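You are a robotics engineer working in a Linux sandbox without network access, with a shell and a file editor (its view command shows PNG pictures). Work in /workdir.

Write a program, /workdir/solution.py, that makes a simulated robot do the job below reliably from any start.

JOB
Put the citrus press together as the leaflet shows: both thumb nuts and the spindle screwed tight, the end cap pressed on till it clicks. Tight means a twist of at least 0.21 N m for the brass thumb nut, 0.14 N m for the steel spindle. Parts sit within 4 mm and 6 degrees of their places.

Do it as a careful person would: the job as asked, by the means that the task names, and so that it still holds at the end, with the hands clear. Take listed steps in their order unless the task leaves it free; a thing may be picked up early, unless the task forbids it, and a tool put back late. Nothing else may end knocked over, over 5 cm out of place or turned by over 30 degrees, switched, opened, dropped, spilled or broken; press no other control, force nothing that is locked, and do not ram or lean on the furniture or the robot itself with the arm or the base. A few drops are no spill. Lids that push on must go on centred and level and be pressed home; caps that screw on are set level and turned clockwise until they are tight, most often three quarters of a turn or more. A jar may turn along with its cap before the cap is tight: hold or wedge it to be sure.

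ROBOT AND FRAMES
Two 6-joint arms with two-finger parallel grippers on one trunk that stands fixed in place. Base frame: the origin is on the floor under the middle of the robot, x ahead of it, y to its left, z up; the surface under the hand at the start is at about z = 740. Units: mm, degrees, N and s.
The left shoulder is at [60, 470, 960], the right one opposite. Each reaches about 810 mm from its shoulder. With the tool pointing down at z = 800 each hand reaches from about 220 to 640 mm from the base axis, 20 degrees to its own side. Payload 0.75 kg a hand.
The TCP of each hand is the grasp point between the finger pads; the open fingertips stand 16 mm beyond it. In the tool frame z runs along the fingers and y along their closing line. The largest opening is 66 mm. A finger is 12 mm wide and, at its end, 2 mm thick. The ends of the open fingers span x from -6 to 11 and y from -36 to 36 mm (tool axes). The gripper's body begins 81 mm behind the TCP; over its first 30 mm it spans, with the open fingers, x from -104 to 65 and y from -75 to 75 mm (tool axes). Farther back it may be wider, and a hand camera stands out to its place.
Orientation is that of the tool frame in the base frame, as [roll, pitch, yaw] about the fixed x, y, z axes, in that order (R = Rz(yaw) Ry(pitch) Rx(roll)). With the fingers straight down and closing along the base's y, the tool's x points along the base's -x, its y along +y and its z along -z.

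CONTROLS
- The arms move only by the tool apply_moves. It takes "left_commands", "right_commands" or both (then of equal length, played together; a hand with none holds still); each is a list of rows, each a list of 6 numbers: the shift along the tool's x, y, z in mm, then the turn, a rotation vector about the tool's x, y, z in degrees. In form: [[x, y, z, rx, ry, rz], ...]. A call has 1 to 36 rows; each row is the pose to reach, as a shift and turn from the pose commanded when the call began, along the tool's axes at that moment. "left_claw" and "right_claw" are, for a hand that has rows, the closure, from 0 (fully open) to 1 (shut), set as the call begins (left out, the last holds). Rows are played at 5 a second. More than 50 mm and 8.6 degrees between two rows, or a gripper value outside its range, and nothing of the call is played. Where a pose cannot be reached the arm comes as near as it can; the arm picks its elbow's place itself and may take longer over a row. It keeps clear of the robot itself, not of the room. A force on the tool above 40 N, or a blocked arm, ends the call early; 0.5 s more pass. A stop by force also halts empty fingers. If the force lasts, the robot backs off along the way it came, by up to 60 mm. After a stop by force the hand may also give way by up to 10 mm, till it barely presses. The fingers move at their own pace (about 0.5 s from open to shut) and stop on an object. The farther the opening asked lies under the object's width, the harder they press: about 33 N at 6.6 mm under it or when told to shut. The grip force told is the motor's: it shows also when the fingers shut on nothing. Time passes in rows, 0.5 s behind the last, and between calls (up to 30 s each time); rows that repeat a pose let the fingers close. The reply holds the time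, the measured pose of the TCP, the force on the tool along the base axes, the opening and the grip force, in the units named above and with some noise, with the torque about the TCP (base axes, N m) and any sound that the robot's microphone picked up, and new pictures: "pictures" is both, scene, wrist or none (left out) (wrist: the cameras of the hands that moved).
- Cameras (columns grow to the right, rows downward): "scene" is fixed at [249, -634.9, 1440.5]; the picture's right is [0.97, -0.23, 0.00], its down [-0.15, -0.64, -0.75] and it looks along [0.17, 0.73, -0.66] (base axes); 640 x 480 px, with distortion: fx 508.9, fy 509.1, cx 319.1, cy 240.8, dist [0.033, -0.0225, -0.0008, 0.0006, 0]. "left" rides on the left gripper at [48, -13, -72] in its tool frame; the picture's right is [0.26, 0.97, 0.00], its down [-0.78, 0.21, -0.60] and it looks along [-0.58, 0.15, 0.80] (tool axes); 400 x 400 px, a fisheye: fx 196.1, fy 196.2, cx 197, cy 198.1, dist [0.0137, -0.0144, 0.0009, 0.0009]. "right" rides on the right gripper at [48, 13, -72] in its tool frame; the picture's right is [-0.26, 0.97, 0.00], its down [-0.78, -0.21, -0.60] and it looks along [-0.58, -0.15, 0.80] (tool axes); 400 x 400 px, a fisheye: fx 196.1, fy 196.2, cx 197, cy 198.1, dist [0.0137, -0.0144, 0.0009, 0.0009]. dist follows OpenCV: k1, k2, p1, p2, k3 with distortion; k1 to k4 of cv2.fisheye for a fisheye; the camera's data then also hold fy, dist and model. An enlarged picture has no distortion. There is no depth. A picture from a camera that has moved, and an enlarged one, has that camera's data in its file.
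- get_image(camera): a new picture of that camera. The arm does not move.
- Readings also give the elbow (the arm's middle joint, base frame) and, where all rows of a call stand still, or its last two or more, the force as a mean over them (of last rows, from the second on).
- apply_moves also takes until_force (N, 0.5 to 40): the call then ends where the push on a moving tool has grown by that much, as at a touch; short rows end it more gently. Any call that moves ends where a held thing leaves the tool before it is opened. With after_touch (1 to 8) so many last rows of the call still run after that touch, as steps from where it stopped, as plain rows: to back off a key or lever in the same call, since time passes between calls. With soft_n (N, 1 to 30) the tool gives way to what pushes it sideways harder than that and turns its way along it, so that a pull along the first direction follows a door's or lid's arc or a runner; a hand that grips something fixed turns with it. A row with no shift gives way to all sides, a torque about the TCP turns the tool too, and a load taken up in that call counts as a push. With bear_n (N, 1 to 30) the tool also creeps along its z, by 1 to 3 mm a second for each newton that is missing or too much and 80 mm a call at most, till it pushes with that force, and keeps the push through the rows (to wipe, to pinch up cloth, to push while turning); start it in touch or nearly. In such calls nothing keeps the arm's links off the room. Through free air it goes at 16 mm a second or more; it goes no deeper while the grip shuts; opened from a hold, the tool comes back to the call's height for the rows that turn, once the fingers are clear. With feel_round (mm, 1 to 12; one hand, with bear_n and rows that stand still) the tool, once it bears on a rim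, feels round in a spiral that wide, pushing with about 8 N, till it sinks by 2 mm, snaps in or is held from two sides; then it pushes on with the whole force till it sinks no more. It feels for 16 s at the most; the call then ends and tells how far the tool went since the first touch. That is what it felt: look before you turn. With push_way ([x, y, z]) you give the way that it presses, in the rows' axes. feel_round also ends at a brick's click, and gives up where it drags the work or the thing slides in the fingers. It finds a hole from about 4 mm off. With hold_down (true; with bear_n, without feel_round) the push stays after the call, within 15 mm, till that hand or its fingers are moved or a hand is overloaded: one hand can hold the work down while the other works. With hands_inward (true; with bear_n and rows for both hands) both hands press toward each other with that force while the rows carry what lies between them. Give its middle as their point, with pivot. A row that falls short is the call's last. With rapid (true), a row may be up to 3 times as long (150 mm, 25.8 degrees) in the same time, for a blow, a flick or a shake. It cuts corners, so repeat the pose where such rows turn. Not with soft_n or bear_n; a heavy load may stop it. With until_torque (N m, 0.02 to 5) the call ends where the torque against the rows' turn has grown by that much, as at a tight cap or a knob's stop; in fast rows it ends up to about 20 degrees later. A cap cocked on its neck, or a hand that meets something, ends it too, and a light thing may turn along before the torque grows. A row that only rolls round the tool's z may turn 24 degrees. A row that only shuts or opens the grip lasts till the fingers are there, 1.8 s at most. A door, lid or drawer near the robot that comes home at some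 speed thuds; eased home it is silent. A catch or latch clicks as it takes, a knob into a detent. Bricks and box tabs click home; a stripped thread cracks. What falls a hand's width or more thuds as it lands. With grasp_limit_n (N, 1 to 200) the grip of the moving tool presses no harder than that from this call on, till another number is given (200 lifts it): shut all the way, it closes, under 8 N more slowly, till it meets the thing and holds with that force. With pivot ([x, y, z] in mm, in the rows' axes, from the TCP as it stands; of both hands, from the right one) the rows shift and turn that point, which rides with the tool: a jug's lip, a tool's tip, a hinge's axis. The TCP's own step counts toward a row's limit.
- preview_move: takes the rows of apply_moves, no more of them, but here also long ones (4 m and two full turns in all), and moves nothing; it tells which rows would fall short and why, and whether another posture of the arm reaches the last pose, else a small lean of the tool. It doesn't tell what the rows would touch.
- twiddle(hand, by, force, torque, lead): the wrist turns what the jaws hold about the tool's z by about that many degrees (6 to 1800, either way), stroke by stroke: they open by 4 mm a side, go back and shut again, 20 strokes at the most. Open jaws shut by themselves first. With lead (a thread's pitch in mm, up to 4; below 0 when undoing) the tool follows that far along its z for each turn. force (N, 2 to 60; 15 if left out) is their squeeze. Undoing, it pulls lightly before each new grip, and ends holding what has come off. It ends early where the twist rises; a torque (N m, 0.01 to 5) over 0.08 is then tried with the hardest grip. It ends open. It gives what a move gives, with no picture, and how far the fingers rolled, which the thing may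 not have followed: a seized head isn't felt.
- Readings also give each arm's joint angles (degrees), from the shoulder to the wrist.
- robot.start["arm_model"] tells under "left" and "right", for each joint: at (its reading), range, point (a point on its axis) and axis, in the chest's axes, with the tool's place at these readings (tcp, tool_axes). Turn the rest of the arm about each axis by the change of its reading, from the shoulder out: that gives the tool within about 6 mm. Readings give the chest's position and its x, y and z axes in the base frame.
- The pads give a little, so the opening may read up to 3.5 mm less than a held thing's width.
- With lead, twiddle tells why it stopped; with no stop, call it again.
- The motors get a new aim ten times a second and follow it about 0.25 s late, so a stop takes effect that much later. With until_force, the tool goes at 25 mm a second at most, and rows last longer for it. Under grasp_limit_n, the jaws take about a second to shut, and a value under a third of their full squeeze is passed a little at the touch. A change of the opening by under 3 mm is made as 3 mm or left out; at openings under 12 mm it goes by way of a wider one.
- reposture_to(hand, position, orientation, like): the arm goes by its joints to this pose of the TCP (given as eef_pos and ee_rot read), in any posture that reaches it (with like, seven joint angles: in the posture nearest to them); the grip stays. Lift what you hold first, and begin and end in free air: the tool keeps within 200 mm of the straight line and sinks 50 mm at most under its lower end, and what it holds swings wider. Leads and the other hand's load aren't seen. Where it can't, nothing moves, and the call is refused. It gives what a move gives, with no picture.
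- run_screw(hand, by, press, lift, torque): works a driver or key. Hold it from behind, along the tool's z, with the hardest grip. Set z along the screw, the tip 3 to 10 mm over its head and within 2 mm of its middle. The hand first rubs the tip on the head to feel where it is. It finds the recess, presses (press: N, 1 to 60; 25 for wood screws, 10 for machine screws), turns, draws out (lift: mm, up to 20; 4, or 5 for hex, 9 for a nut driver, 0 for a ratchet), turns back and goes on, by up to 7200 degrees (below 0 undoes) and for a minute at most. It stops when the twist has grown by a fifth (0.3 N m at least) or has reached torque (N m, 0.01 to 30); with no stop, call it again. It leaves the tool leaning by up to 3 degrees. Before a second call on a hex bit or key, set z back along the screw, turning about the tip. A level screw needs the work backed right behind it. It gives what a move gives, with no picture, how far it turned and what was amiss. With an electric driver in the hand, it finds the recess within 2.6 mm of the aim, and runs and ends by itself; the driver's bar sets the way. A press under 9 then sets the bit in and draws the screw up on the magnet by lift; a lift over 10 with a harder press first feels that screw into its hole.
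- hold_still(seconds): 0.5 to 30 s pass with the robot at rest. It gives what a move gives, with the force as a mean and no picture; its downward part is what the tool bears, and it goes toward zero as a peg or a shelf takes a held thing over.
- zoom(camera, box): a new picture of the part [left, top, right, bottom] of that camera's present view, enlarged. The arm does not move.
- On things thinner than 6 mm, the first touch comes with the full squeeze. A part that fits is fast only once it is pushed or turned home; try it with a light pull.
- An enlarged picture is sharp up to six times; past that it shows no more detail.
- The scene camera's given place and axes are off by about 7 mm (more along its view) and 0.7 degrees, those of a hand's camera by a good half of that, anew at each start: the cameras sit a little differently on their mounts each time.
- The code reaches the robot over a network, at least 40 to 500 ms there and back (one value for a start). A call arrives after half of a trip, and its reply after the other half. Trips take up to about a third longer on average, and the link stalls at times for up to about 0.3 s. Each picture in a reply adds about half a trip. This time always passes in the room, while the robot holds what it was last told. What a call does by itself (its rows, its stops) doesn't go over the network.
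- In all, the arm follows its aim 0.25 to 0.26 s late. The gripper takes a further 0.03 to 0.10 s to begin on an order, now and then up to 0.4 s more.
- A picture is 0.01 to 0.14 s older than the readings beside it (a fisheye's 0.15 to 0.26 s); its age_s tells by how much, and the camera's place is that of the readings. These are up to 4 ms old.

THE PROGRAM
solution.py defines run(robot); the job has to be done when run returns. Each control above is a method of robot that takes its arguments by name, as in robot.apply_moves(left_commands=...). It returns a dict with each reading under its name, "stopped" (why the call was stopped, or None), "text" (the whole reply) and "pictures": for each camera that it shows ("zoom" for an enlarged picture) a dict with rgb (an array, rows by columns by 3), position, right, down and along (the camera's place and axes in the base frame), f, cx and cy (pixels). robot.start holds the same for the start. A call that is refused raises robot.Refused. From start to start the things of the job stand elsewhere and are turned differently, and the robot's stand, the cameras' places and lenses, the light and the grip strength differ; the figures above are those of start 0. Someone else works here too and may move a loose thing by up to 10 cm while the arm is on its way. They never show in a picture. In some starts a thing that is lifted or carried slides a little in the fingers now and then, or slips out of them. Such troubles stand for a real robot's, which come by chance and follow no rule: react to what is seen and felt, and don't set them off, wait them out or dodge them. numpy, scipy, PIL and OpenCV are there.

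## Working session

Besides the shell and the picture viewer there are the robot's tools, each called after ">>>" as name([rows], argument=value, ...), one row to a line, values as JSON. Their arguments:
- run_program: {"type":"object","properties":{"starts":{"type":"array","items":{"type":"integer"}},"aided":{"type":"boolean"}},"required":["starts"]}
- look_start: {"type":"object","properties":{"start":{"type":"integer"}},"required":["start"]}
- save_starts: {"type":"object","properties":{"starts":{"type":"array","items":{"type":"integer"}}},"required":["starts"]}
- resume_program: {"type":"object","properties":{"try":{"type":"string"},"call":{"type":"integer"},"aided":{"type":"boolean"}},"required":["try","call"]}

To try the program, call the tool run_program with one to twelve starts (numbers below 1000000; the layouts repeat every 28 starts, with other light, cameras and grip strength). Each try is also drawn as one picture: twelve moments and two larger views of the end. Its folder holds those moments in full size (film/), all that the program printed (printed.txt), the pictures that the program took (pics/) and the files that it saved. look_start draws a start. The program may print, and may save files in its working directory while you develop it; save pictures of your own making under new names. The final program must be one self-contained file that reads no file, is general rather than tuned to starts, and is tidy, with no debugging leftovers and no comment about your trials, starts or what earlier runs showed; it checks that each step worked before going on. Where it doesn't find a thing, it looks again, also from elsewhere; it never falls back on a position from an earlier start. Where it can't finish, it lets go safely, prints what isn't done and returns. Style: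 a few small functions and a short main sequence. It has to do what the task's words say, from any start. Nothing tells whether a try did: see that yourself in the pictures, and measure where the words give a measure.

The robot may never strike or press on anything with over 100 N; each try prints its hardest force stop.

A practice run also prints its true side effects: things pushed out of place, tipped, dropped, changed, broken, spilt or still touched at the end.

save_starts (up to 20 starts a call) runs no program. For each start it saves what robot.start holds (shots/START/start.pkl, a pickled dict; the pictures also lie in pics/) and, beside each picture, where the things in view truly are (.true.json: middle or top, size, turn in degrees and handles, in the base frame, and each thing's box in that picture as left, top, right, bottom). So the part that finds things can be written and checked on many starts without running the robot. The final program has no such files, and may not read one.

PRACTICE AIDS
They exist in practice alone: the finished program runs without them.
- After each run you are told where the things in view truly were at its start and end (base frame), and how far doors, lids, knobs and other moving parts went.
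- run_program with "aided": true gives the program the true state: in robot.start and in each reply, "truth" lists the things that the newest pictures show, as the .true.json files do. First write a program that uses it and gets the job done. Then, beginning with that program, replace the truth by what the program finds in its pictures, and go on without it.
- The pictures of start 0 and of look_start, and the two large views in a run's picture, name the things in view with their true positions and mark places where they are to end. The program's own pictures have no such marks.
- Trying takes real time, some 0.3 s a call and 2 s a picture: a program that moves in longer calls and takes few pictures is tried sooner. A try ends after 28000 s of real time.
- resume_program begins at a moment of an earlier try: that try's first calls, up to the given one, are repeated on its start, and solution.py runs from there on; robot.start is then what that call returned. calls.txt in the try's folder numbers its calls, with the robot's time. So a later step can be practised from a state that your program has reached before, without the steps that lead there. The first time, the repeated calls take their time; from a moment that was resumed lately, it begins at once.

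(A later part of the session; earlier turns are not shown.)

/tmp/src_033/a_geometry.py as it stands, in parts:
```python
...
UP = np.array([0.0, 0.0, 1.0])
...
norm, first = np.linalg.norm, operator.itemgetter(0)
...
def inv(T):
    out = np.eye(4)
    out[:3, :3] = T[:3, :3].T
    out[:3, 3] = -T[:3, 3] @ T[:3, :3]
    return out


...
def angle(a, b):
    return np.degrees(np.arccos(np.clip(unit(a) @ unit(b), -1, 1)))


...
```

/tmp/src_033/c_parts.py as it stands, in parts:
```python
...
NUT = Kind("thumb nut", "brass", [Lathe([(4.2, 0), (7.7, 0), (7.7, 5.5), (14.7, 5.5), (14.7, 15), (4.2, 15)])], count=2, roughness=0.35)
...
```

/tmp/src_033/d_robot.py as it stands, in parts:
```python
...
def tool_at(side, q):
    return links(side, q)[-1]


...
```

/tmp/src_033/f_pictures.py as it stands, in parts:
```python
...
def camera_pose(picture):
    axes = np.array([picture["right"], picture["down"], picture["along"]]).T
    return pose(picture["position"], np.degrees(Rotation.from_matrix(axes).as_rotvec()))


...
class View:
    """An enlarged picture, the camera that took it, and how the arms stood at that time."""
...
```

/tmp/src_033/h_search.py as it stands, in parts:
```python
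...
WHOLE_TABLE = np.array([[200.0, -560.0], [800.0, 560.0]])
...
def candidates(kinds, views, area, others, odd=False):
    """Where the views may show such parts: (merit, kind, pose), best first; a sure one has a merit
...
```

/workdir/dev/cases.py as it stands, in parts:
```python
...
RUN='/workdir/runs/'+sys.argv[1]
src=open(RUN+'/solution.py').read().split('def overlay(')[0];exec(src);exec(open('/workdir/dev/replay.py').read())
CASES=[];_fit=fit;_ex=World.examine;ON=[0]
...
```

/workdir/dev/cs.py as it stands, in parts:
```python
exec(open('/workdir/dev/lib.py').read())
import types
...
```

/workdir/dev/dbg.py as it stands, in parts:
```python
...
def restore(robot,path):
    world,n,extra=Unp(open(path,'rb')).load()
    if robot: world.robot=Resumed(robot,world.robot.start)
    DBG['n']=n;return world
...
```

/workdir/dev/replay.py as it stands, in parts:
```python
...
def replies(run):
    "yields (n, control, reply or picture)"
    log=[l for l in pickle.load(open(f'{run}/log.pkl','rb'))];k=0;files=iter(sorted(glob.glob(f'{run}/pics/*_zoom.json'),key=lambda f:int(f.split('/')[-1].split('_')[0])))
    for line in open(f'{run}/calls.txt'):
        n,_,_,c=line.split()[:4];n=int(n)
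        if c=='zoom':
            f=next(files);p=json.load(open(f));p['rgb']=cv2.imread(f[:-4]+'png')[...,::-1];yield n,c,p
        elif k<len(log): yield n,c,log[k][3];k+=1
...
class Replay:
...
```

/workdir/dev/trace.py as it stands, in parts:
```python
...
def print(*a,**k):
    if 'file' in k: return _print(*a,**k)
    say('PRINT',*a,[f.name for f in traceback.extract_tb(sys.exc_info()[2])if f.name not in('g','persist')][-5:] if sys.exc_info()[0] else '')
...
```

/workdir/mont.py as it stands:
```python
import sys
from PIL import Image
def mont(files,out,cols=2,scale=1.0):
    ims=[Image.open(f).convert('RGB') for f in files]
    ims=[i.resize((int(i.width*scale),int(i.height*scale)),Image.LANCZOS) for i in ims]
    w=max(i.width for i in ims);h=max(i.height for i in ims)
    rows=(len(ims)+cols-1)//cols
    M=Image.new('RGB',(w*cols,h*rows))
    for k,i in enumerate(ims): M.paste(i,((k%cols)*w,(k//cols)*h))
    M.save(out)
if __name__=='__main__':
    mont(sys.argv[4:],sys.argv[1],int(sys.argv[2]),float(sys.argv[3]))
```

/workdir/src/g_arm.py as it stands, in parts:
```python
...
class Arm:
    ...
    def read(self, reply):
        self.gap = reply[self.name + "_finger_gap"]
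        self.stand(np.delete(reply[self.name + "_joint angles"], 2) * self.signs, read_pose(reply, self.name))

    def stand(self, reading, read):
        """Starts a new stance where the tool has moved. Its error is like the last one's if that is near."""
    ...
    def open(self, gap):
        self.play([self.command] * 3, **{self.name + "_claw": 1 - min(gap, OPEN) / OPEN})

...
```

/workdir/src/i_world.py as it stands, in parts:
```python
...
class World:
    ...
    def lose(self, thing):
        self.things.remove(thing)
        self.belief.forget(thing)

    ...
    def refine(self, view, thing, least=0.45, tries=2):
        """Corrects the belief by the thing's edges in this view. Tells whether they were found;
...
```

```bash
cd /workdir; cat src/o_*.py src/p_*.py src/q_*.py; cat dev/trace.py dev/dbg.py
```

```text
# ---------------------------------------------------------------- fitting the parts

# A part's place in the press: how far toward a column, the height of its underside, the heights at
# which it may catch on its way down, and how far it slides by itself where the hand cannot follow.
Place = namedtuple("Place", "kind x seat gates slide", defaults=[0])
DOWN_A_COLUMN = (TIP, 206.5)


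def frame_at(world, place, height):
    return world.base.pose @ shift(place.x, 0, height)


def fetch(world, place, height):
    """Gets the part into a hand, above its place. Gives that arm."""
    for _ in range(8):
        things = [thing for thing in world.loose() if thing.kind is place.kind]
        if not things:
            raise Trouble(f"the {place.kind.name} was not found")
        for arm in world.arms:
            attend(arm, place.gates[0])
        astray = [thing for thing in things if clearance(thing.middle[:2], BASE, world.base.pose) < 0]
        move, final = next_move(world, astray or things, frame_at(world, place, height))
        if final:
            pick(move)
            travel(move.arm, move.place.above)
            confirm(move.arm, move.thing)
            watch(move.arm)
            if abs(angle(move.thing.local[:3, 2], -UP) - move.hold.tilt) > 14:
                raise Trouble(f"the {place.kind.name} has turned in the fingers")
            return move.arm
        set_down(move)
    raise Trouble(f"the {place.kind.name} did not get to its place")


def wiggle(arm, goal, radius):
    """Rubs the held thing round in a spiral, out and in again."""
    turns = np.arange(1, 25)
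    radii = radius * np.minimum(np.minimum(turns / 12, 1), (24 - turns) / 3)
    arm.go(*[tool_for(arm, goal @ shift(r * np.cos(a), r * np.sin(a)) @ about("z", r * np.sin(0.37 * a)))
             for r, a in zip(radii, turns * np.pi / 4)], step=8, touching=True)


def pass_gate(arm, place, gate):
    """Lowers the held thing past a height where it may catch."""
    thing, at = arm.held, functools.partial(frame_at, arm.world, place)
    threaded, deep = gate != place.gates[0], max(gate - 7, place.seat - 2)
    arm.go(tool_for(arm, at(gate + 7)), step=12, touching=threaded)
    for attempt in range(4):
        watch(arm)
        align(arm, at(gate + 4), 1)
        arm.go(tool_for(arm, at(deep)), step=3, touching=True)
        if offset(thing, at(gate))[1] > -2.5:
            wiggle(arm, at(deep), 2 + attempt / 2)
        watch(arm)
        sideways, height, _ = offset(thing, at(gate))
        if sideways < 4 and height < -2.5:
            return
        arm.go(tool_for(arm, at(gate + 7)), step=3, touching=True)
        arm.let_slide(50)
        sees(arm, thing)
    raise Trouble(f"the {thing.kind.name} does not go in")


def seated(world, thing, place):
    sideways, height, tilt = offset(thing, frame_at(world, place, place.seat))
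    return thing.kind is place.kind and sideways < 3.5 and -12 < height < 3 and tilt < 5


def looks_seated(world, thing, place):
    """Whether the pictures show a part no worse in its place than where its edges were fitted."""
    views = [view for arm in world.arms if (view := arm.zoom(thing.middle + (thing.kind.bounds.radius + 20) * BALL))]
    others = [other for other in world.things if other is not thing]
    there, elsewhere = (support(views, thing.kind, T, spread(0.5, 0.5), others)
                        for T in (frame_at(world, place, place.seat), thing.pose))
    return there > max(elsewhere - 0.03, 0.6 * thing.kind.crispness)


def inspect(world, thing, place):
    """Checks with both cameras that a part sits in its place; if not, it counts as loose again."""
    world.belief.attach(thing, world.base, spread(1, 1))
    for tries in (2, 16):
        world.mistrust(thing)
        found = [world.examine(arm, thing.middle, thing.kind.bounds.radius + 12, tries).get(thing) for arm in world.arms]
        if any(found) and seated(world, thing, place) or looks_seated(world, thing, place):
            sunk = any(found) and seated(world, thing, place) and thing.local[2, 3] < place.seat - 2
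            thing.local = shift(place.x, 0, thing.local[2, 3] if sunk else place.seat)
            return world.belief.define(thing, spread(0.8, 0.7))
    world.belief.attach(thing, world.table, spread(1, 1))
    raise Trouble(f"the {thing.kind.name} does not sit in its place")


def release(arm, place):
    """Leaves the held part in the press, and checks how it sits."""
    world, thing = arm.world, arm.held
    world.belief.attach(thing, world.base, spread(1, 1.5))
    thing.local = raised(thing.local, -place.slide)
    let_go(arm)
    attend(arm, place.seat + place.kind.height / 2)
    return inspect(world, thing, place)


def search_press(world, place):
    """Looks whether a missing part has fallen into its place, or has caught on the way there."""
    thing, heights = Thing(place.kind), np.arange(place.seat - 2, place.gates[0] + 12, 16)
    poses = [frame_at(world, place, height) for height in heights]
    views = [view for arm in world.arms for T in poses[::3]
             if (view := arm.zoom(carry(T, place.kind.bounds.middle + 16 * UP + (place.kind.bounds.radius + 35) * BALL)))]
    _, T = max((edge_vote(place.kind, T, views, world.things, np.arange(-8, 9, 2)) for T in poses), key=first)
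    world.settle(thing, T)
    if len({view.camera.arm for view in views if world.refine(view, thing, 0.6, 8)}) < 2:
        world.lose(thing)


def put_in(world, place):
    """Fetches a part and lowers it into its place, unless it is there."""
    if place.kind in missing(world):
        for arm in world.arms:
            attend(arm, (place.seat + place.gates[0]) / 2)
        search_press(world, place)
    for thing in world.things:
        if seated(world, thing, place):
            return inspect(world, thing, place)
    lowest = place.seat + place.slide
    arm = fetch(world, place, lowest)
    for gate in place.gates:
        pass_gate(arm, place, gate)
    if offset(arm.held, frame_at(world, place, lowest))[1] > 12:
        arm.go(tool_for(arm, frame_at(world, place, lowest + 6)), step=12, touching=True, until_force=20)
    arm.go(tool_for(arm, frame_at(world, place, lowest - 3 * (not place.slide))), step=3, touching=True)
    watch(arm)
    return release(arm, place)


# ---------------------------------------------------------------- screwing and pressing

Thread = namedtuple("Thread", "pitch end torque")  # end is the height at which the part is screwed home
ROLL = 155  # how far the hand rolls to either side in a stroke
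FREE_TWIST = 0.04  # what the wrist's own friction adds to the twist that is read
SNUG = 0.08  # the twist at which a light grip has done its part
UPRIGHT = {NUT: Hold(Grip(29.4, 6.5, ()), 0, 0), SPINDLE: Hold(Grip(26, 33, ()), 0, 0), CAP: Hold(Grip(0, 17, ()), 0, 0)}


def height_of(world, thing):
    """Looks how high a part stands in the press now, and whether the press has crept."""
    world.belief.loosen(world.base, spread((0.7, 0.7, 0), (0, 0, 0.4)))
    world.belief.loosen(thing, spread((0.2, 0.2, 1), 0.7))
    found = [world.examine(arm, thing.middle, thing.kind.bounds.radius + 15, 4).get(thing) for arm in world.arms]
    if not any(found):
        confirm(world.arms[1], thing)
    return thing.local[2, 3]


def upright_over(arm, place, height):
    """The tool's pose on a part that stands straight at that height, rolled as the tool is now."""
    T = frame_at(arm.world, place, height) @ arm.hold.pose
    return T @ about("z", twist(T, arm.pose)[5])


def come_over(world, thing, place):
    """Brings the left hand, upright and open, just above a part in the press."""
    arm, hold = world.arms[0], UPRIGHT[place.kind]
    visit = visits(world, thing, frame_at(world, place, thing.local[2, 3] + 5))(arm, hold)
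    if visit is None:
        raise Trouble(f"the hand cannot get over the {thing.kind.name}")
    attend(arm.other, place.seat)
    travel(arm, visit.above)
    arm.hold = hold
    arm.open(hold.opening)
    steer(arm, upright_over(arm, place, height_of(world, thing) + 14), 1.5)
    return arm


def roll(arm, by, gap, wait=4, **options):
    """Sets the fingers, waits so many rows, and rolls the hand. Gives the twist that is left on it."""
    turns = np.r_[np.zeros(wait), np.linspace(0, by, int(abs(by) / 22) + 2)[1:], by, by]
    rows = {arm.name + "_commands": [[0, 0, 0, 0, 0, float(turn)] for turn in turns], arm.name + "_claw": 1 - gap / OPEN}
    reply = arm.act("apply_moves", arm.command + [0, 0, 0, 0, 0, by], **rows, **options)
    if reply["stopped"]:
        raise Trouble(reply["stopped"])
    return reply[arm.name + "_ft_torque"][2] - FREE_TWIST


def run_down(arm, free):
    """One stroke with a light grip: fast for so many free degrees, then in steps. Tells whether the part got snug."""
    twist_left = roll(arm, np.clip(free, 2, ROLL - arm.command[5]), 0, grasp_limit_n=15)
    while arm.command[5] < ROLL - 10 and twist_left < SNUG:
        twist_left = roll(arm, 20, 0, 0)
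    return twist_left >= SNUG


def nip_up(arm, torque):
    """Turns on in small steps with the whole grip, up to that torque or till the fingers slip.
    Gives the most twist that was reached."""
    twists, gap = [roll(arm, 2, 0, 6, grasp_limit_n=200)], arm.gap
    while len(twists) < 25 and max(twists) < torque and arm.gap > gap - 1 and twists[-1] > max(twists) - 0.16:
        twists.append(roll(arm, 2 if twists[-1] > torque / 3 else 4, 0, 0))
    return max(twists)


def screw_on(world, place, thread):
    """Puts a part on its thread, screws it down stroke by stroke, then tight with something to spare.
    Where the fingers slip before that, it settles for less to spare."""
    thing = put_in(world, place)
    arm, snug, twists = come_over(world, thing, place), False, []
    for _ in range(22):
        roll(arm, -ROLL - arm.command[5], arm.hold.opening)
        left = height_of(world, thing) - thread.end
        steer(arm, upright_over(arm, place, thread.end + left), 1.2, step=8)
        if snug and left < 1.5:
            twists.append(nip_up(arm, thread.torque + 0.11))
            if max(twists) > thread.torque + max(0.14 - 0.03 * len(twists), 0.02):
                let_go(arm)
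                attend(arm, thread.end)
                return inspect(world, thing, place._replace(seat=thread.end))
            snug = twists[-1] > 2 * SNUG
        else:
            snug = run_down(arm, 360 * (left - 0.5) / thread.pitch) or left < 0.3
            thing.local = raised(thing.local, -np.clip(left, 0, thread.pitch * ROLL / 180))
    raise Trouble(f"the {thing.kind.name} does not get tight")


def press_on(world, place):
    """Puts a part in its place and pushes on it with the shut fingertips, ever harder, till it clicks."""
    thing = put_in(world, place)
    arm = come_over(world, thing, place)
    arm.open(0)
    steer(arm, upright_over(arm, place, height_of(world, thing) + 3), 1, 6)
    for push in (12, 18, 24, 30):
        arm.act("apply_moves", left_commands=[[0] * 6] * 12, bear_n=push)
        if clicked := "snap" in world.heard or "click" in world.heard:
            break
    arm.act("apply_moves", left_commands=[[0, 0, -back, 0, 0, 0] for back in range(6, 40 + push, 6)])
    arm.open(OPEN)
    attend(arm, place.seat)
    inspect(world, thing, place)
    if not clicked:
        raise Trouble(f"the {thing.kind.name} did not click")


# ---------------------------------------------------------------- the job

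STEPS = [(put_in, Place(DISH, 0, 15, (20,))),
         (put_in, Place(BEAKER, 0, 18, (29,))),
         (put_in, Place(SLEEVE, -COLUMN, 20, DOWN_A_COLUMN)),
         (put_in, Place(SLEEVE, COLUMN, 20, DOWN_A_COLUMN)),
         (put_in, Place(BRACKET, 0, 105, DOWN_A_COLUMN, 50)),
         (put_in, Place(CONE, 0, 93.5, (108,))),
         (put_in, Place(SIEVE, 0, 115.5, (122.5,))),
         (put_in, Place(REAMER, 0, 124.7, (131.5,))),
         (put_in, Place(SPRING, -COLUMN, 113, DOWN_A_COLUMN)),
         (put_in, Place(SPRING, COLUMN, 113, DOWN_A_COLUMN)),
         (put_in, Place(PLATE, 0, 168, DOWN_A_COLUMN)),
         (put_in, Place(BRIDGE, 0, 206.8, (TIP,))),
         (screw_on, Place(NUT, -COLUMN, 229.2, (TIP + 1,)), Thread(1.25, 221.2, 0.21)),
         (screw_on, Place(NUT, COLUMN, 229.2, (TIP + 1,)), Thread(1.25, 221.2, 0.21)),
         (screw_on, Place(SPINDLE, 0, 203, (221,)), Thread(1.5, 193.8, 0.14)),
         (put_in, Place(WHEEL, 0, 237.2, (260.7,))),
         (press_on, Place(CAP, 0, 250.2, (260.7,)))]

TRIES = 7


def get_clear(arm):
    """After trouble: takes the hand out of where it is, and puts down what it still holds."""
    world, thing = arm.world, arm.held
    if thing and arm.gap < arm.hold.width / 2:
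        world.lose(thing)
        thing = arm.held = None
    if not thing and arm.hold:
        arm.open(arm.hold.opening)
    if arm.way_out is None or norm(twist(arm.pose, arm.way_out)) > 10:
        with contextlib.suppress(Trouble):
            lift_out(arm)
    if thing:
        sees(arm, thing)
        arm.hold = copy.copy(arm.hold)
        arm.hold.pose = inv(thing.local)
        options = (visits(world, thing, spot)(arm, arm.hold) for lean in (0, 90, 20, 40, 180) for spot in spots(world, thing, (), lean)[:40])
        if (visit := next(filter(None, options), None)) is None:
            raise Trouble(f"there is no place to put the {thing.kind.name} down")
        put_down(arm, visit)
    stand_by(arm)


def persist(world, task, *arguments):
    """Does a task; after trouble it clears the hands, looks round and tries again."""
    for attempt in range(TRIES):
        world.leeway = np.clip(attempt - 1, 0, 3)
        try:
            if attempt:
                for arm in world.arms:
                    get_clear(arm)
                find_base(world)
                look_round(world)
            return task(world, *arguments)
        except Trouble as trouble:
            print("Trouble:", trouble)
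            world.failed.append(world.trying)
    raise Trouble("too many tries")


def run(robot):
    world, left = World(robot), list(STEPS)
    try:
        survey(world)
        persist(world, bring_base_near)
        while left:
            persist(world, *left[0])
            del left[0]
        print("The press is put together.")
    except Trouble as trouble:
        for arm in world.arms:
            with contextlib.suppress(Trouble):
                get_clear(arm)
        print(f"Given up ({trouble}). Not done:", ", ".join(place.kind.name for _, place, *_ in left))
def wrap(name,before=None,after=None):
    f=globals()[name]
    def g(*a,**k):
        if before: before(*a,**k)
        r=f(*a,**k)
        if after: after(r,*a,**k)
        return r
    globals()[name]=g
def rep(thing,goal,m): say(m,thing.kind.name,'offset',np.array(offset(thing,goal)),(inv(goal)@thing.pose)[:3,3])
wrap('pick',lambda m:say('PICK',m.thing.kind.name,m.arm.name,m.thing.middle[:2].round(),'->',m.place.frame[:3,3].round(),'tilt',m.hold.tilt,'cost %.1f'%m.cost),lambda r,m:say('  held gap',m.arm.gap,'in hand',twist(inv(m.hold.pose),m.thing.local@inv(about('z',heading((m.thing.local@m.hold.pose)[:2,0]))))[:3] if 0 else twist(m.hold.pose,about('z',heading(m.hold.pose[:2,1])-heading(inv(m.thing.local)[:2,1]))@inv(m.thing.local))))
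wrap('tow',lambda p:say('TOW',p.x,round(heading(p.way)),len(p.trail),p.hold.tilt,'from',p.world.base.pose[:2,3],round(heading(p.world.base.pose[:2,0])),'expect',p.trail[min(len(p.trail)-1,10)][:2,3],round(heading(p.trail[min(len(p.trail)-1,10)][:2,0]))),lambda r,p:say('TOWED',p.world.base.pose[:2,3],round(heading(p.world.base.pose[:2,0]))))
wrap('wiggle',lambda a,g,r:rep(a.held,g,' WIGGLE'),lambda _,a,g,r:rep(a.held,g,' wiggled'))
wrap('pass_gate',None,lambda _,a,p,g:rep(a.held,frame_at(a.world,p,g),' gate %g'%g))
wrap('inspect',None,lambda _,w,t,p:rep(t,frame_at(w,p,p.seat),'DONE'))
wrap('look_round',None,lambda _,w:show_things(w))
wrap('survey',None,lambda _,w:(show_things(w),checkpoint(w,'survey')))
DBG['step']=0
def _after(r,w,task,*a):
    DBG['step']+=1;checkpoint(w,(a[0].kind.name.split()[-1]+('' if not a[0].x else '+' if a[0].x>0 else '-')) if a else 'towed')
wrap('persist',None,_after)
_print=print
def print(*a,**k):
    if 'file' in k: return _print(*a,**k)
    say('PRINT',*a,[f.name for f in traceback.extract_tb(sys.exc_info()[2])if f.name not in('g','persist')][-5:] if sys.exc_info()[0] else '')
_run=run
def guarded(f,*a):
    try: f(*a)
    except Exception: say(traceback.format_exc()[-1500:])
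    finish()
def run(robot): guarded(_run,robot)
_persist=persist
def once(world,task,*a):
    task(world,*a);_after(0,world,task,*a)
if 'roll' in globals():
    wrap('roll',None,lambda r,a,by,gap,*x,**k:gap or say('  ROLL %.0f twist %.2f lag %.1f'%(by,r,a.command[5]-a.reading[5]),a.gap,DBG['r']['left_grasp_force'],DBG['r']['left_ft_force']))
    wrap('height_of',None,lambda r,w,t:say('  AT',t.local[:3,3],'tilt %.1f'%angle(t.local[:3,2],UP),'base',w.base.pose[:2,3]))
wrap('search_press',None,lambda _,w,p:(say('SEARCHED PRESS'),show_things(w)))
wrap('sight_base',None,lambda s,*a:say('  sight',s and (round(s.found,2),s.count)))
wrap('looks_seated',None,lambda r,w,t,p:rep(t,frame_at(w,p,p.seat),' LOOKS_SEATED %s'%r))
wrap('support',None,lambda r,v,k,T,d,o:d[0,0]<1 and say('  support %.2f'%r))
wrap('nip_up',None,lambda r,*a:say('NIP %.2f'%r))
import pickle,time,os,sys,base64,zlib,traceback
np.set_printoptions(precision=2,suppress=True,linewidth=200)
DBG={'t':0,'n':0,'truth':[],'log':[],'pics':True,'t0':time.time()}
def say(*a):
    with open('dbg.txt','a') as f: print('%6.1f #%d'%(DBG['t'],DBG['n']),*a,file=f)
_call=World.call
def call(self,control,**k):
    before=[(a.command.copy(),a.reading.copy()) for a in self.arms]
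    r=_call(self,control,**k);DBG['n']+=1;DBG['t']=r['time_s'];DBG['r']=r
    DBG['log'].append((control,k,before,{x:y for x,y in r.items() if x not in('pictures','truth')},DBG['n']))
    if r['stopped']: say(control,'STOPPED',r['stopped'])
    if r.get('heard'): say('HEARD',r['heard'])
    return r
World.call=call
_zoom=Arm.zoom
def zoom(self,points):
    v=_zoom(self,points)
    if v: DBG['n']+=1;v.n=DBG['n'];DBG['view']=v
    return v
Arm.zoom=zoom
_fit=fit
def fit(*a):
    s=_fit(*a);DBG['seen']=s;return s
_refine=World.refine
def refine(self,view,thing,*a,**k):
    DBG['seen']=None;ok=_refine(self,view,thing,*a,**k);s=DBG['seen']
    note=s and '%s%s %.2f n%d s%.1f'%('' if ok else 'X ',thing.kind.name.split()[-1],s.found,s.count,s.surprise)
    if s and 'notes' in DBG: DBG['notes'].append(note)
    elif thing.kind is BASE and view and 'notes' not in DBG:
        say('  cal',view.camera.arm.name[0],view.n,note)
        if DBG['pics']: cv2.imwrite('v%04d.jpg'%view.n,label(overlay(view,[thing]),'#%d'%view.n)[...,::-1])
    return ok
World.refine=refine
_examine=World.examine
def examine(self,arm,centre,radius,tries=2):
    DBG['notes']=[];DBG['view']=None;r=_examine(self,arm,centre,radius,tries);v=DBG['view']
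    say('  look',arm.name[0],'r%d'%radius,'; '.join(DBG.pop('notes')))
    if v and DBG['pics']:
        im=overlay(v,list(r),others=self.things,robot=DBG.get('robot',False));label(im,'#%d %s'%(v.n,arm.name[0]));cv2.imwrite('v%04d.jpg'%v.n,im[...,::-1],[1,92])
    return r
World.examine=examine
import types
def checkpoint(world,name,extra=None):
    m=types.ModuleType(__name__);m.__dict__.update(globals());old=sys.modules.get(__name__);sys.modules[__name__]=m
    r=world.robot;world.robot=Kept(r.start)
    pickle.dump((world,DBG['n'],extra),open('ck_%s.pkl'%name,'wb'));world.robot=r;say('CHECKPOINT',name)
class Kept:
    def __init__(s,start): s.start=start
class Unp(pickle.Unpickler):
    def find_class(s,m,n): return globals()[n] if m in('<run_path>','__main__') else super().find_class(m,n)
class Resumed:
    def __init__(s,robot,start): s.robot=robot;s.start=start
    def __getattr__(s,k): return getattr(s.robot,k)
def restore(robot,path):
    world,n,extra=Unp(open(path,'rb')).load()
    if robot: world.robot=Resumed(robot,world.robot.start)
    DBG['n']=n;return world
Kind.__reduce__=lambda s:(kind_named,(s.name,))
def kind_named(n): return [k for k in LOOSE+[BASE] if k.name==n][0]
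View.__getstate__=lambda s:{k:v for k,v in s.__dict__.items() if k not in('ridges','outlook')}
def show_things(world):
    say(' '.join('%s(%.0f,%.0f,%.0f%s)'%(t.kind.name.split()[-1][:5],*t.middle[:2],t.pose[2,3]-TABLE,',T%.0f'%angle(t.pose[:3,2],UP) if t.pose[2,2]<.999 else '') for t in world.things),'MISSING',[k.name for k in missing(world)])
def finish():
    pickle.dump(DBG['log'],open('log.pkl','wb'));import resource;say('real %.0f s cpu %.0f s %d MB'%(time.time()-DBG['t0'],time.process_time(),resource.getrusage(0).ru_maxrss>>10))
_follow=Arm.follow
def follow(self,path,touching=False,**k):
    _follow(self,path,touching,**k)
    if len(path)>14 and DBG.get('moves',True): say('    follow',self.name[0],len(path),'to',path[-1].round(),'dq',(self.joints-path[-1]).round(1))
Arm.follow=follow
_go=Arm.go
def go(self,*poses,**k):
    A=self.pose;_go(self,*poses,**k)
    if DBG.get('moves',True):
        F=np.array(DBG['r'][self.name+'_ft_force'])
        say('    go',self.name[0],'by',(poses[-1][:3,3]-A[:3,3]).round(1),'err',(self.pose[:3,3]-poses[-1][:3,3]).round(1),'%.2f'%norm(twist(self.pose,poses[-1])[3:]),'F',F.round(),'T' if k.get('touching') else '')
Arm.go=go
def guarded(f,*a):
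    try: f(*a)
    except Exception: say(traceback.format_exc()[-1500:])
    finish()
```

```bash
cd /workdir; cat dev/y1.py; ls runs/035_start16 | head -30; ls runs/035_start16/film; cat runs/035_start16/printed.txt | tail -20; grep -n -v -E "  (look|go|follow|cal) " runs/035_start16/dbg.txt | tail -50 | cut -c1-330
```

```text
START=int(os.getcwd().split('start')[-1].split('_')[0]) if 'start' in os.getcwd() else 0
def exp_torque(world):
    persist(world, bring_base_near); persist(world, *STEPS[11])
    place, thread = STEPS[12][1:]
    thing = persist(world, put_in, place); arm = come_over(world, thing, place); snug=False
    for _ in range(22):
        roll(arm, -ROLL - arm.command[5], arm.hold.opening)
        left = height_of(world, thing) - thread.end
        steer(arm, upright_over(arm, place, thread.end + left), 1.2, step=8)
        if snug and left < 1.5: break
        snug = run_down(arm, 360 * (left - 0.5) / thread.pitch) or left < 0.3
        thing.local = raised(thing.local, -np.clip(left, 0, thread.pitch * ROLL / 180))
    checkpoint(world,'snug')
    for rep_ in range(2):
      for dx,dz,step in ((0,0,2),(-2.5,0,2),(-5,0,2),(2,0,2),(0,-4.5,2),(-2.5,-4.5,2),(-2.5,-4.5,1),(-2.5,-4.5,6)):
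        roll(arm, (-100,20)[rep_] - arm.command[5], arm.hold.opening)
        height_of(world, thing)
        T=upright_over(arm, place, thread.end + dz)@shift(dx)
        steer(arm, T, 0.7, step=8)
        free=[roll(arm,2,arm.hold.opening,0) for _ in range(4)]
        at=(inv(arm.pose)@thing.pose)[:3,3]
        tw=[roll(arm, 1, 0, 6, grasp_limit_n=200)];g=arm.gap
        for _ in range(9): tw.append(roll(arm,step,0,0))
        say('TRIAL',dx,dz,step,'at',at.round(1),'free',np.array(free),'tw',np.array(tw),'gap',g,arm.gap,DBG['r']['left_grasp_force'])
    roll(arm, -arm.command[5], arm.hold.opening)
    steer(arm, upright_over(arm, place, thread.end-3), 0.7, step=8)
    for tq in (0.22,0.3,0.45):
        r=arm.act('twiddle',hand='left',by=30,force=60,torque=tq,lead=1.25);say('TWIDDLE',tq,[l for l in r['text'].split('\n') if not re.match('(left|right)_|chest|time',l)])
    let_go(arm)
def flip_to(world,thing,lean):
    for k in range(4):
        goal=spots(world,thing,(),lean)[0]
        if angle(thing.pose[:3,2],UP)>lean-15: return
        here=visits(world,thing,thing.pose)
        m=move_aside(world,thing,spots(world,thing,(),lean))
        if not m:
            f=relay(world,thing,here,visits(world,thing,goal),90);m=f[1] if f else move_aside(world,thing,spots(world,thing,(),0))
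        if not m: say('NO MOVE');return
        set_down(m)
def exp_flip(world,kinds):
    for kind in kinds:
        def one(world,_):
            thing=min((t for t in world.loose() if t.kind is kind),key=lambda t:t.pose[2,2])
            flip_to(world,thing,180)
        def back(world,_):
            for _ in range(5):
                thing=min((t for t in world.loose() if t.kind is kind),key=lambda t:t.pose[2,2])
                say('STATE',kind.name,round(angle(thing.pose[:3,2],UP)))
                if thing.pose[2,2]>.99: return
                set_down(next_move(world,[thing],spots(world,thing,(),0)[0])[0])
        try:
            globals()['TRIES']=2
            try: persist(world,one,Place(kind,0,0,0))
            except Trouble: [get_clear(a) for a in world.arms]
            for t in [t for t in world.loose() if t.kind is kind]: world.lose(t)
            look_round(world);globals()['TRIES']=3
            persist(world,back,Place(kind,0,0,0))
        except Exception: say(traceback.format_exc()[-600:])
def exp_spindle(world):
    def go(world,_):
        t=[t for t in world.loose() if t.kind is SPINDLE][0]
        m=move_aside(world,t,spots(world,t))
        if not m: raise Trouble('no move')
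        set_down(m)
    persist(world,go,STEPS[14][1])
def main(robot):
    if START in (21,): return _run(robot)
    world=World(robot);survey(world)
    if START in (12,13,8): exp_torque(world)
    if START==14: exp_spindle(world);exp_flip(world,[NUT,DISH])
    if START==16: exp_flip(world,[CAP,SIEVE,NUT])
    if START==6: exp_flip(world,[CONE,BEAKER,CAP])
    if START==7: exp_flip(world,[DISH,NUT,SIEVE])
def run(robot): guarded(main,robot)
calls.txt
ck_cap.pkl
ck_nut.pkl
ck_sieve.pkl
ck_survey.pkl
dbg.txt
film
film.png
log.pkl
pics
printed.txt
solution.py
v0015.jpg
v0020.jpg
v0024.jpg
v0027.jpg
v0038.jpg
v0046.jpg
v0054.jpg
v0072.jpg
v0077.jpg
v0081.jpg
v0084.jpg
v0095.jpg
v0103.jpg
v0111.jpg
v0124.jpg
v0126.jpg
v0133.jpg
v0137.jpg
00_0s.png
01_23s.png
02_59s.png
03_84s.png
04_108s.png
05_198s.png
06_247s.png
07_374s.png
08_488s.png
09_603s.png
10_839s.png
11_904s.png
2:  11.9 #12   sight (np.float32(0.83), 555)
14:  65.8 #69   sight (np.float32(0.76), 535)
24: 118.5 #119 base(464,-31,0) sleev(570,-83,0) reame(347,-363,0) rack(509,-267,-0) brack(535,226,0) handw(341,-87,-0) sleev(365,26,0) cap(321,150,-0) bridg(285,261,0) dish(629,291,-0) nut(539,93,-0) nut(291,-19,-0) cone(666,-280,0) sieve(279,-174,0) beake(588,-7,-0) sprin(377,-241,0) plate(396,157,0) sprin(650,-163,0) spind(642
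25: 118.5 #119 CHECKPOINT survey
26: 118.5 #119 PICK end cap left [321. 150.] -> [384. 309. 750.] tilt 48 cost 4.5
37: 168.1 #133   held gap 18.8 in hand [ 1.05 -0.21 -0.32  0.36  1.32 -0.39]
48: 198.8 #148 PICK end cap left [392. 313.] -> [270.  75. 757.] tilt 48 cost 4.6
60: 221.3 #163   held gap 18.8 in hand [ 1.88 -0.26  1.25  0.11  0.08 -0.12]
71: 247.9 #177 CHECKPOINT cap
82: 300.8 #253 base(464,-31,0) sleev(570,-83,0) reame(347,-363,0) rack(509,-267,-0) brack(535,226,0) handw(341,-87,-0) sleev(365,26,0) bridg(285,261,-0) dish(630,291,0) nut(539,93,0) nut(290,-20,-0) cone(666,-281,0) sieve(279,-174,0) beake(588,-6,-0) sprin(377,-241,0) plate(396,157,0) sprin(651,-163,0) spind(642,-381,13,T90) cap
83: 300.8 #253 STATE end cap 180
84: 300.8 #253 PICK end cap left [271.  73.] -> [414. 339. 750.] tilt 48 cost 4.6
98: 350.3 #269   held gap 18.8 in hand [-0.24 -0.19  0.27  0.19  0.14 -0.21]
110: 376.7 #285 STATE end cap 90
111: 376.7 #285 PICK end cap left [420. 346.] -> [270.  75. 740.] tilt 48 cost 4.4
120: 396.5 #297   held gap 18.8 in hand [-0.95 -0.11 -0.68 -0.13  0.85  0.14]
132: 427.4 #312 STATE end cap 0
133: 427.4 #312 CHECKPOINT cap
134: 427.4 #312 PICK pip sieve right [ 279. -174.] -> [ 285. -165.  767.] tilt 35 cost 2.8
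144: 475.6 #325   held gap 52.0 in hand [ 1.57 -0.33  0.69 -0.43 -0.94 -0.3 ]
156: 504.0 #340 PICK pip sieve right [ 286. -172.] -> [ 285. -195.  756.] tilt 48 cost 4.1
169: 526.8 #356   held gap 52.0 in hand [-0.22 -0.18 -1.67 -0.13 -0.47  0.15]
180: 552.9 #370 CHECKPOINT sieve
191: 604.2 #440 base(464,-31,0) sleev(569,-84,-0) reame(347,-363,0) rack(509,-267,-0) brack(535,225,-0) handw(341,-87,-0) sleev(365,26,0) bridg(285,261,0) dish(629,291,0) nut(539,93,-0) nut(291,-20,-0) cone(666,-281,-0) beake(587,-7,-0) sprin(377,-240,-0) plate(396,157,0) sprin(649,-163,-0) spind(642,-381,13,T90) cap(272,75,-0) 
192: 604.2 #440 STATE pip sieve 180
193: 604.2 #440 PICK pip sieve right [ 287. -193.] -> [ 285. -165.  767.] tilt 48 cost 4.1
206: 643.6 #455   held gap 52.0 in hand [ 1.22 -0.1   0.3  -0.42  0.13  0.47]
217: 668.6 #470 STATE pip sieve 90
218: 668.6 #470 PICK pip sieve right [ 286. -172.] -> [ 285. -195.  740.] tilt 35 cost 2.8
229: 689.1 #483   held gap 52.0 in hand [ 0.32 -0.01 -0.18 -0.07 -1.33 -0.05]
240: 716.7 #498 STATE pip sieve 0
241: 716.7 #498 CHECKPOINT sieve
242: 716.7 #498 PICK thumb nut left [539.  93.] -> [368. 315. 754.] tilt 48 cost 4.0
253: 769.6 #512   held gap 28.8 in hand [ 0.22  0.04  1.61  0.01  0.15 -0.01]
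264: 797.3 #527 PICK thumb nut left [372. 316.] -> [390. 315. 755.] tilt 48 cost 4.1
276: 820.9 #542   held gap 28.8 in hand [ 2.82  0.01  1.08  0.47  0.93 -0.51]
290: 851.3 #559 CHECKPOINT nut
300: 903.9 #634 base(464,-31,-0) sleev(570,-83,0) reame(347,-363,0) rack(509,-267,-0) brack(536,226,0) handw(341,-87,-0) sleev(365,26,0) bridg(285,261,-0) dish(630,291,0) cone(666,-280,0) beake(588,-7,-0) sprin(377,-240,0) plate(396,157,0) sprin(649,-163,-0) spind(642,-381,13,T90) cap(272,75,-0) sieve(287,-195,-0) nut(291,-19,0)
301: 903.9 #634 STATE thumb nut 0
302: 903.9 #634 CHECKPOINT nut
303: 903.9 #634 real 1010 s cpu 241 s 272 MB
```

```bash
cd /workdir; sed -n 276,303p runs/035_start16/dbg.txt | cut -c1-600; ls runs/035_start16/v05[4-9]*; python3 mont.py /tmp/m.png 4 0.6 $(ls runs/035_start16/v05[4-9]*| tail -8)
```

```text
 820.9 #542   held gap 28.8 in hand [ 2.82  0.01  1.08  0.47  0.93 -0.51]
 827.9 #544     follow l 25 to [-12.   6. 147.  58. -29. -31.] dq [ 0.2  0.1  0.1  0.1  0.3 -0.6]
 828.8 #546   look l r31 nut 0.76 n324 s0.9
 830.8 #547     go l by [ -0.8  -1.8 -77.6] err [-2.9  3.2 -3.2] 0.64 F [-1.  0.  2.] 
 830.8 #548   look l r31 nut 0.77 n317 s0.5
 832.2 #549     go l by [ 2.4 -2.9 -2. ] err [-2.  2. -3.] 0.41 F [-1.  1.  3.] 
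 833.2 #550     go l by [ 2. -2.  3.] err [-1.8  0.4 -2. ] 0.57 F [-2.  0. -4.] 
 834.3 #551     go l by [ 1.8 -0.4  2. ] err [-1.3 -0.2 -1.3] 0.40 F [-1.  0. -3.] 
 835.8 #552     go l by [ 1.3  0.2 -7.7] err [ 3.5 -2.   4.8] 0.86 F [-7.  3. 17.] T
 840.4 #554     go l by [ 0.  0. 25.] err [ 0.9  0.8 -0.7] 0.41 F [ 0.  1. -4.] 
 842.1 #555     go l by [-3.4  4.2 63.6] err [-1.3  2.9 -1.4] 0.50 F [ 2.  0. -3.] 
 842.1 #556   look l r31 X nut 0.44 n246 s1.9
 842.1 #557   look l r45 nut 0.51 n179 s1.1
 850.3 #558     follow l 30 to [ 10. -24. 124. -49.  77.  92.] dq [ 0.1 -0.  -0.2  0.5 -0.  -0.2]
 851.3 #559 CHECKPOINT nut
 856.0 #562   cal l 562 base 0.76 n224 s0.7
 861.6 #574   cal l 574 base 0.86 n462 s1.0
 866.7 #582   cal l 582 base 0.70 n242 s1.0
 871.7 #589   cal l 589 base 0.81 n178 s0.8
 878.2 #596     follow l 18 to [ 10. -24. 124. -49.  77.  92.] dq [-0.2 -0.1  0.1  0.6 -0.1 -0.4]
 882.4 #600   cal r 600 base 0.73 n321 s0.9
 887.8 #611   cal r 611 base 0.78 n385 s0.9
 893.0 #619   cal r 619 base 0.64 n271 s0.5
 898.1 #626   cal r 626 base 0.74 n117 s0.8
 903.9 #634 base(464,-31,-0) sleev(570,-83,0) reame(347,-363,0) rack(509,-267,-0) brack(536,226,0) handw(341,-87,-0) sleev(365,26,0) bridg(285,261,-0) dish(630,291,0) cone(666,-280,0) beake(588,-7,-0) sprin(377,-240,0) plate(396,157,0) sprin(649,-163,-0) spind(642,-381,13,T90) cap(272,75,-0) sieve(287,-195,-0) nut(291,-19,0) nut(393,314,-0) MISSING []
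 903.9 #634 STATE thumb nut 0
 903.9 #634 CHECKPOINT nut
 903.9 #634 real 1010 s cpu 241 s 272 MB
runs/035_start16/v0542.jpg
runs/035_start16/v0546.jpg
runs/035_start16/v0548.jpg
runs/035_start16/v0556.jpg
runs/035_start16/v0557.jpg
runs/035_start16/v0562.jpg
runs/035_start16/v0574.jpg
runs/035_start16/v0582.jpg
runs/035_start16/v0589.jpg
```

View /tmp/m.png

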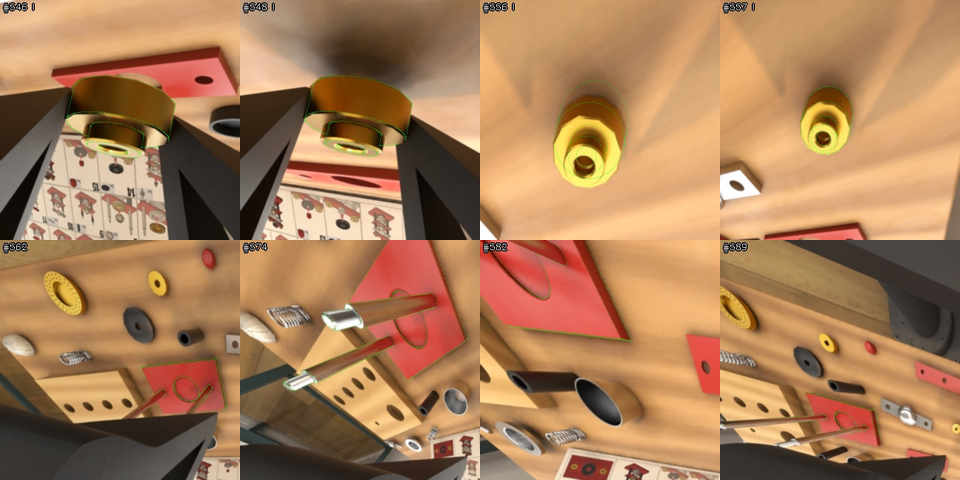

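```bash
cd /workdir; cat dev/replay.py dev/lib.py dev/ed.py; cat dev/x7.py | head -40; ls runs/035_start16/pics | tail -5
```

```text
import json
def replies(run):
    "yields (n, control, reply or picture)"
    log=[l for l in pickle.load(open(f'{run}/log.pkl','rb'))];k=0;files=iter(sorted(glob.glob(f'{run}/pics/*_zoom.json'),key=lambda f:int(f.split('/')[-1].split('_')[0])))
    for line in open(f'{run}/calls.txt'):
        n,_,_,c=line.split()[:4];n=int(n)
        if c=='zoom':
            f=next(files);p=json.load(open(f));p['rgb']=cv2.imread(f[:-4]+'png')[...,::-1];yield n,c,p
        elif k<len(log): yield n,c,log[k][3];k+=1
def views_of(run,w,upto=10**9):
    for n,c,r in replies(run):
        if n>upto: break
        if c=='zoom':
            a=min(w.arms,key=lambda a:norm((tool_at(a.side,a.reading)@a.given_mount)[:3,3]-r['position']))
            a.stand(a.reading,camera_pose(r)@inv(a.given_mount));v=View(r,a);v.n=n;yield a,v
        else:
            for a in w.arms: a.read(r)
class Replay:
    "plays back a run's replies whatever is asked"
    class Refused(Exception): pass
    def __init__(s,run,start=None):
        s.start=start or pickle.load(open(f'/workdir/shots/{int(run.split("start")[-1].split("_")[0])}/start.pkl','rb'));s.it=replies(run)
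    def __getattr__(s,c):
        def f(**k):
            n,got,r=next(s.it)
            if got!=c: raise SystemExit(f'replay diverged at {n}: asked {c}, recorded {got}')
            return {'pictures':{'zoom':r}} if c=='zoom' else r
        return f
import glob,pickle,time,sys,os
exec(''.join(open(f).read() for f in sorted(glob.glob('/workdir/src/[a-y]_*.py'))))
exec(open('/workdir/dev/show.py').read())
np.set_printoptions(precision=2,suppress=True,linewidth=200)
class Fake:
    def __init__(s,start): s.start=start
NAMES={'press base':BASE,'black drip dish':DISH,'juice beaker':BEAKER,'wide red bracket':BRACKET,'juice cone':CONE,'brass pip sieve':SIEVE,'ribbed reamer':REAMER,'black sleeve':SLEEVE,'return spring':SPRING,'domed press plate':PLATE,'narrow red bridge':BRIDGE,'black handwheel':WHEEL,'brass thumb nut':NUT,'steel spindle':SPINDLE}
def truth(s):
    import json
    T={}
    for c in ['scene','left','right']:
        for t in json.load(open(f'/workdir/shots/{s%28}/pics/000_{c}.true.json'))['things']: T[(t['name'],tuple(t['centre']))]=t
    return [(NAMES[t['name']],shift(*t['centre'][:2],t['foot_top_z'][0])@about('z',t['yaw'])) for t in T.values() if t['name'] in NAMES]
exec(open('/workdir/dev/dbg.py').read().split('import types')[1].split('def show_things')[0].split('def checkpoint')[0]+'class Kept'+open('/workdir/dev/dbg.py').read().split('class Kept')[1].split('def show_things')[0]);DBG={}
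def sub(p,a,b,n=1):
    p='/workdir/src/'+p;s=open(p).read();assert a in s,(p,a);open(p,'w').write(s.replace(a,b) if n==0 else s.replace(a,b,n))
def cut(p,a,b,new):
    p='/workdir/src/'+p;s=open(p).read();i=s.index(a);j=s.index(b,i) if b else len(s);open(p,'w').write(s[:i]+new+s[j:])
def run(robot):
    r=robot.start;way=about('z',150)[:3,0]
    def show(r): say(r['left_eef_pos'],r['left_ee_rot'],r['left_ft_force'],r['left_ft_torque'],r['left_finger_gap'],r['left_grasp_force'],r['stopped'])
    R=read_pose(r,'left')[:3,:3];v=R.T@way;h=R.T@unit(R[:,2]*[1,1,0])
    r=robot.apply_moves(left_commands=[list(h*k)+[0,0,0] for k in (6,12,18,24,24)]);show(r)
    r=robot.apply_moves(left_commands=[[0]*6]*4,left_claw=1);show(r)
    robot.zoom(camera='left',box=[100,130,300,330])
    for k in range(6):
        r=robot.apply_moves(left_commands=[list(v*k)+[0,0,0] for k in (6,12,18,24,24)]);show(r)
        if r['stopped']: break
        if k%2: robot.zoom(camera='left',box=[100,130,300,330])
679_zoom.png
680_zoom.json
680_zoom.png
681_zoom.json
681_zoom.png
```

```bash
cd /workdir; cat > dev/z1.py <<'E'
exec(open('/workdir/dev/lib.py').read());exec(open('/workdir/dev/replay.py').read())
import collections
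def relook(run,ck,frm,to):
    w=restore(None,f'{run}/ck_{ck}.pkl')
    return w
run='runs/035_start16'
w=restore(None,f'{run}/ck_sieve.pkl')
it=replies(run)
for n,c,r in it:
    if n==559: break
    last=r if c!='zoom' else last
for a in w.arms: a.read(last)
rp=Replay.__new__(Replay);rp.start=w.robot.start;rp.it=it;w.robot=rp
for t in [t for t in w.things if t.kind is NUT]: w.lose(t)
views=[]
for n,c,r in it:
    if c=='zoom':
        a=min(w.arms,key=lambda a:norm((tool_at(a.side,a.reading)@a.given_mount)[:3,3]-r['position']))
        a.stand(a.reading,camera_pose(r)@inv(a.given_mount));v=View(r,a);v.n=n
        if n in(562,574,582,589,600,611,619,626): w.refine(v,w.base,0.64,4)
        else: views.append(v)
    else:
        for a in w.arms: a.read(r)
for odd in (0,1):
    for m,k,T in candidates([NUT],views,WHOLE_TABLE,w.things,odd)[:8]: print(odd,round(m,2),T[:3,3],round(angle(T[:3,2],UP)))
E
python3 dev/z1.py
```

```text
0 1.35 [290.55 -19.45 740.  ] 0
0 1.27 [394.05 313.55 740.  ] 0
1 1.39 [290.55 -19.45 740.  ] 0
1 1.38 [394.05 313.55 755.  ] 180
1 1.31 [394.05 313.55 740.  ] 0
1 0.95 [290.55 -19.45 755.  ] 180
1 0.8 [389.75 326.94 754.7 ] 90
1 0.72 [289.24 -31.79 754.7 ] 90
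```

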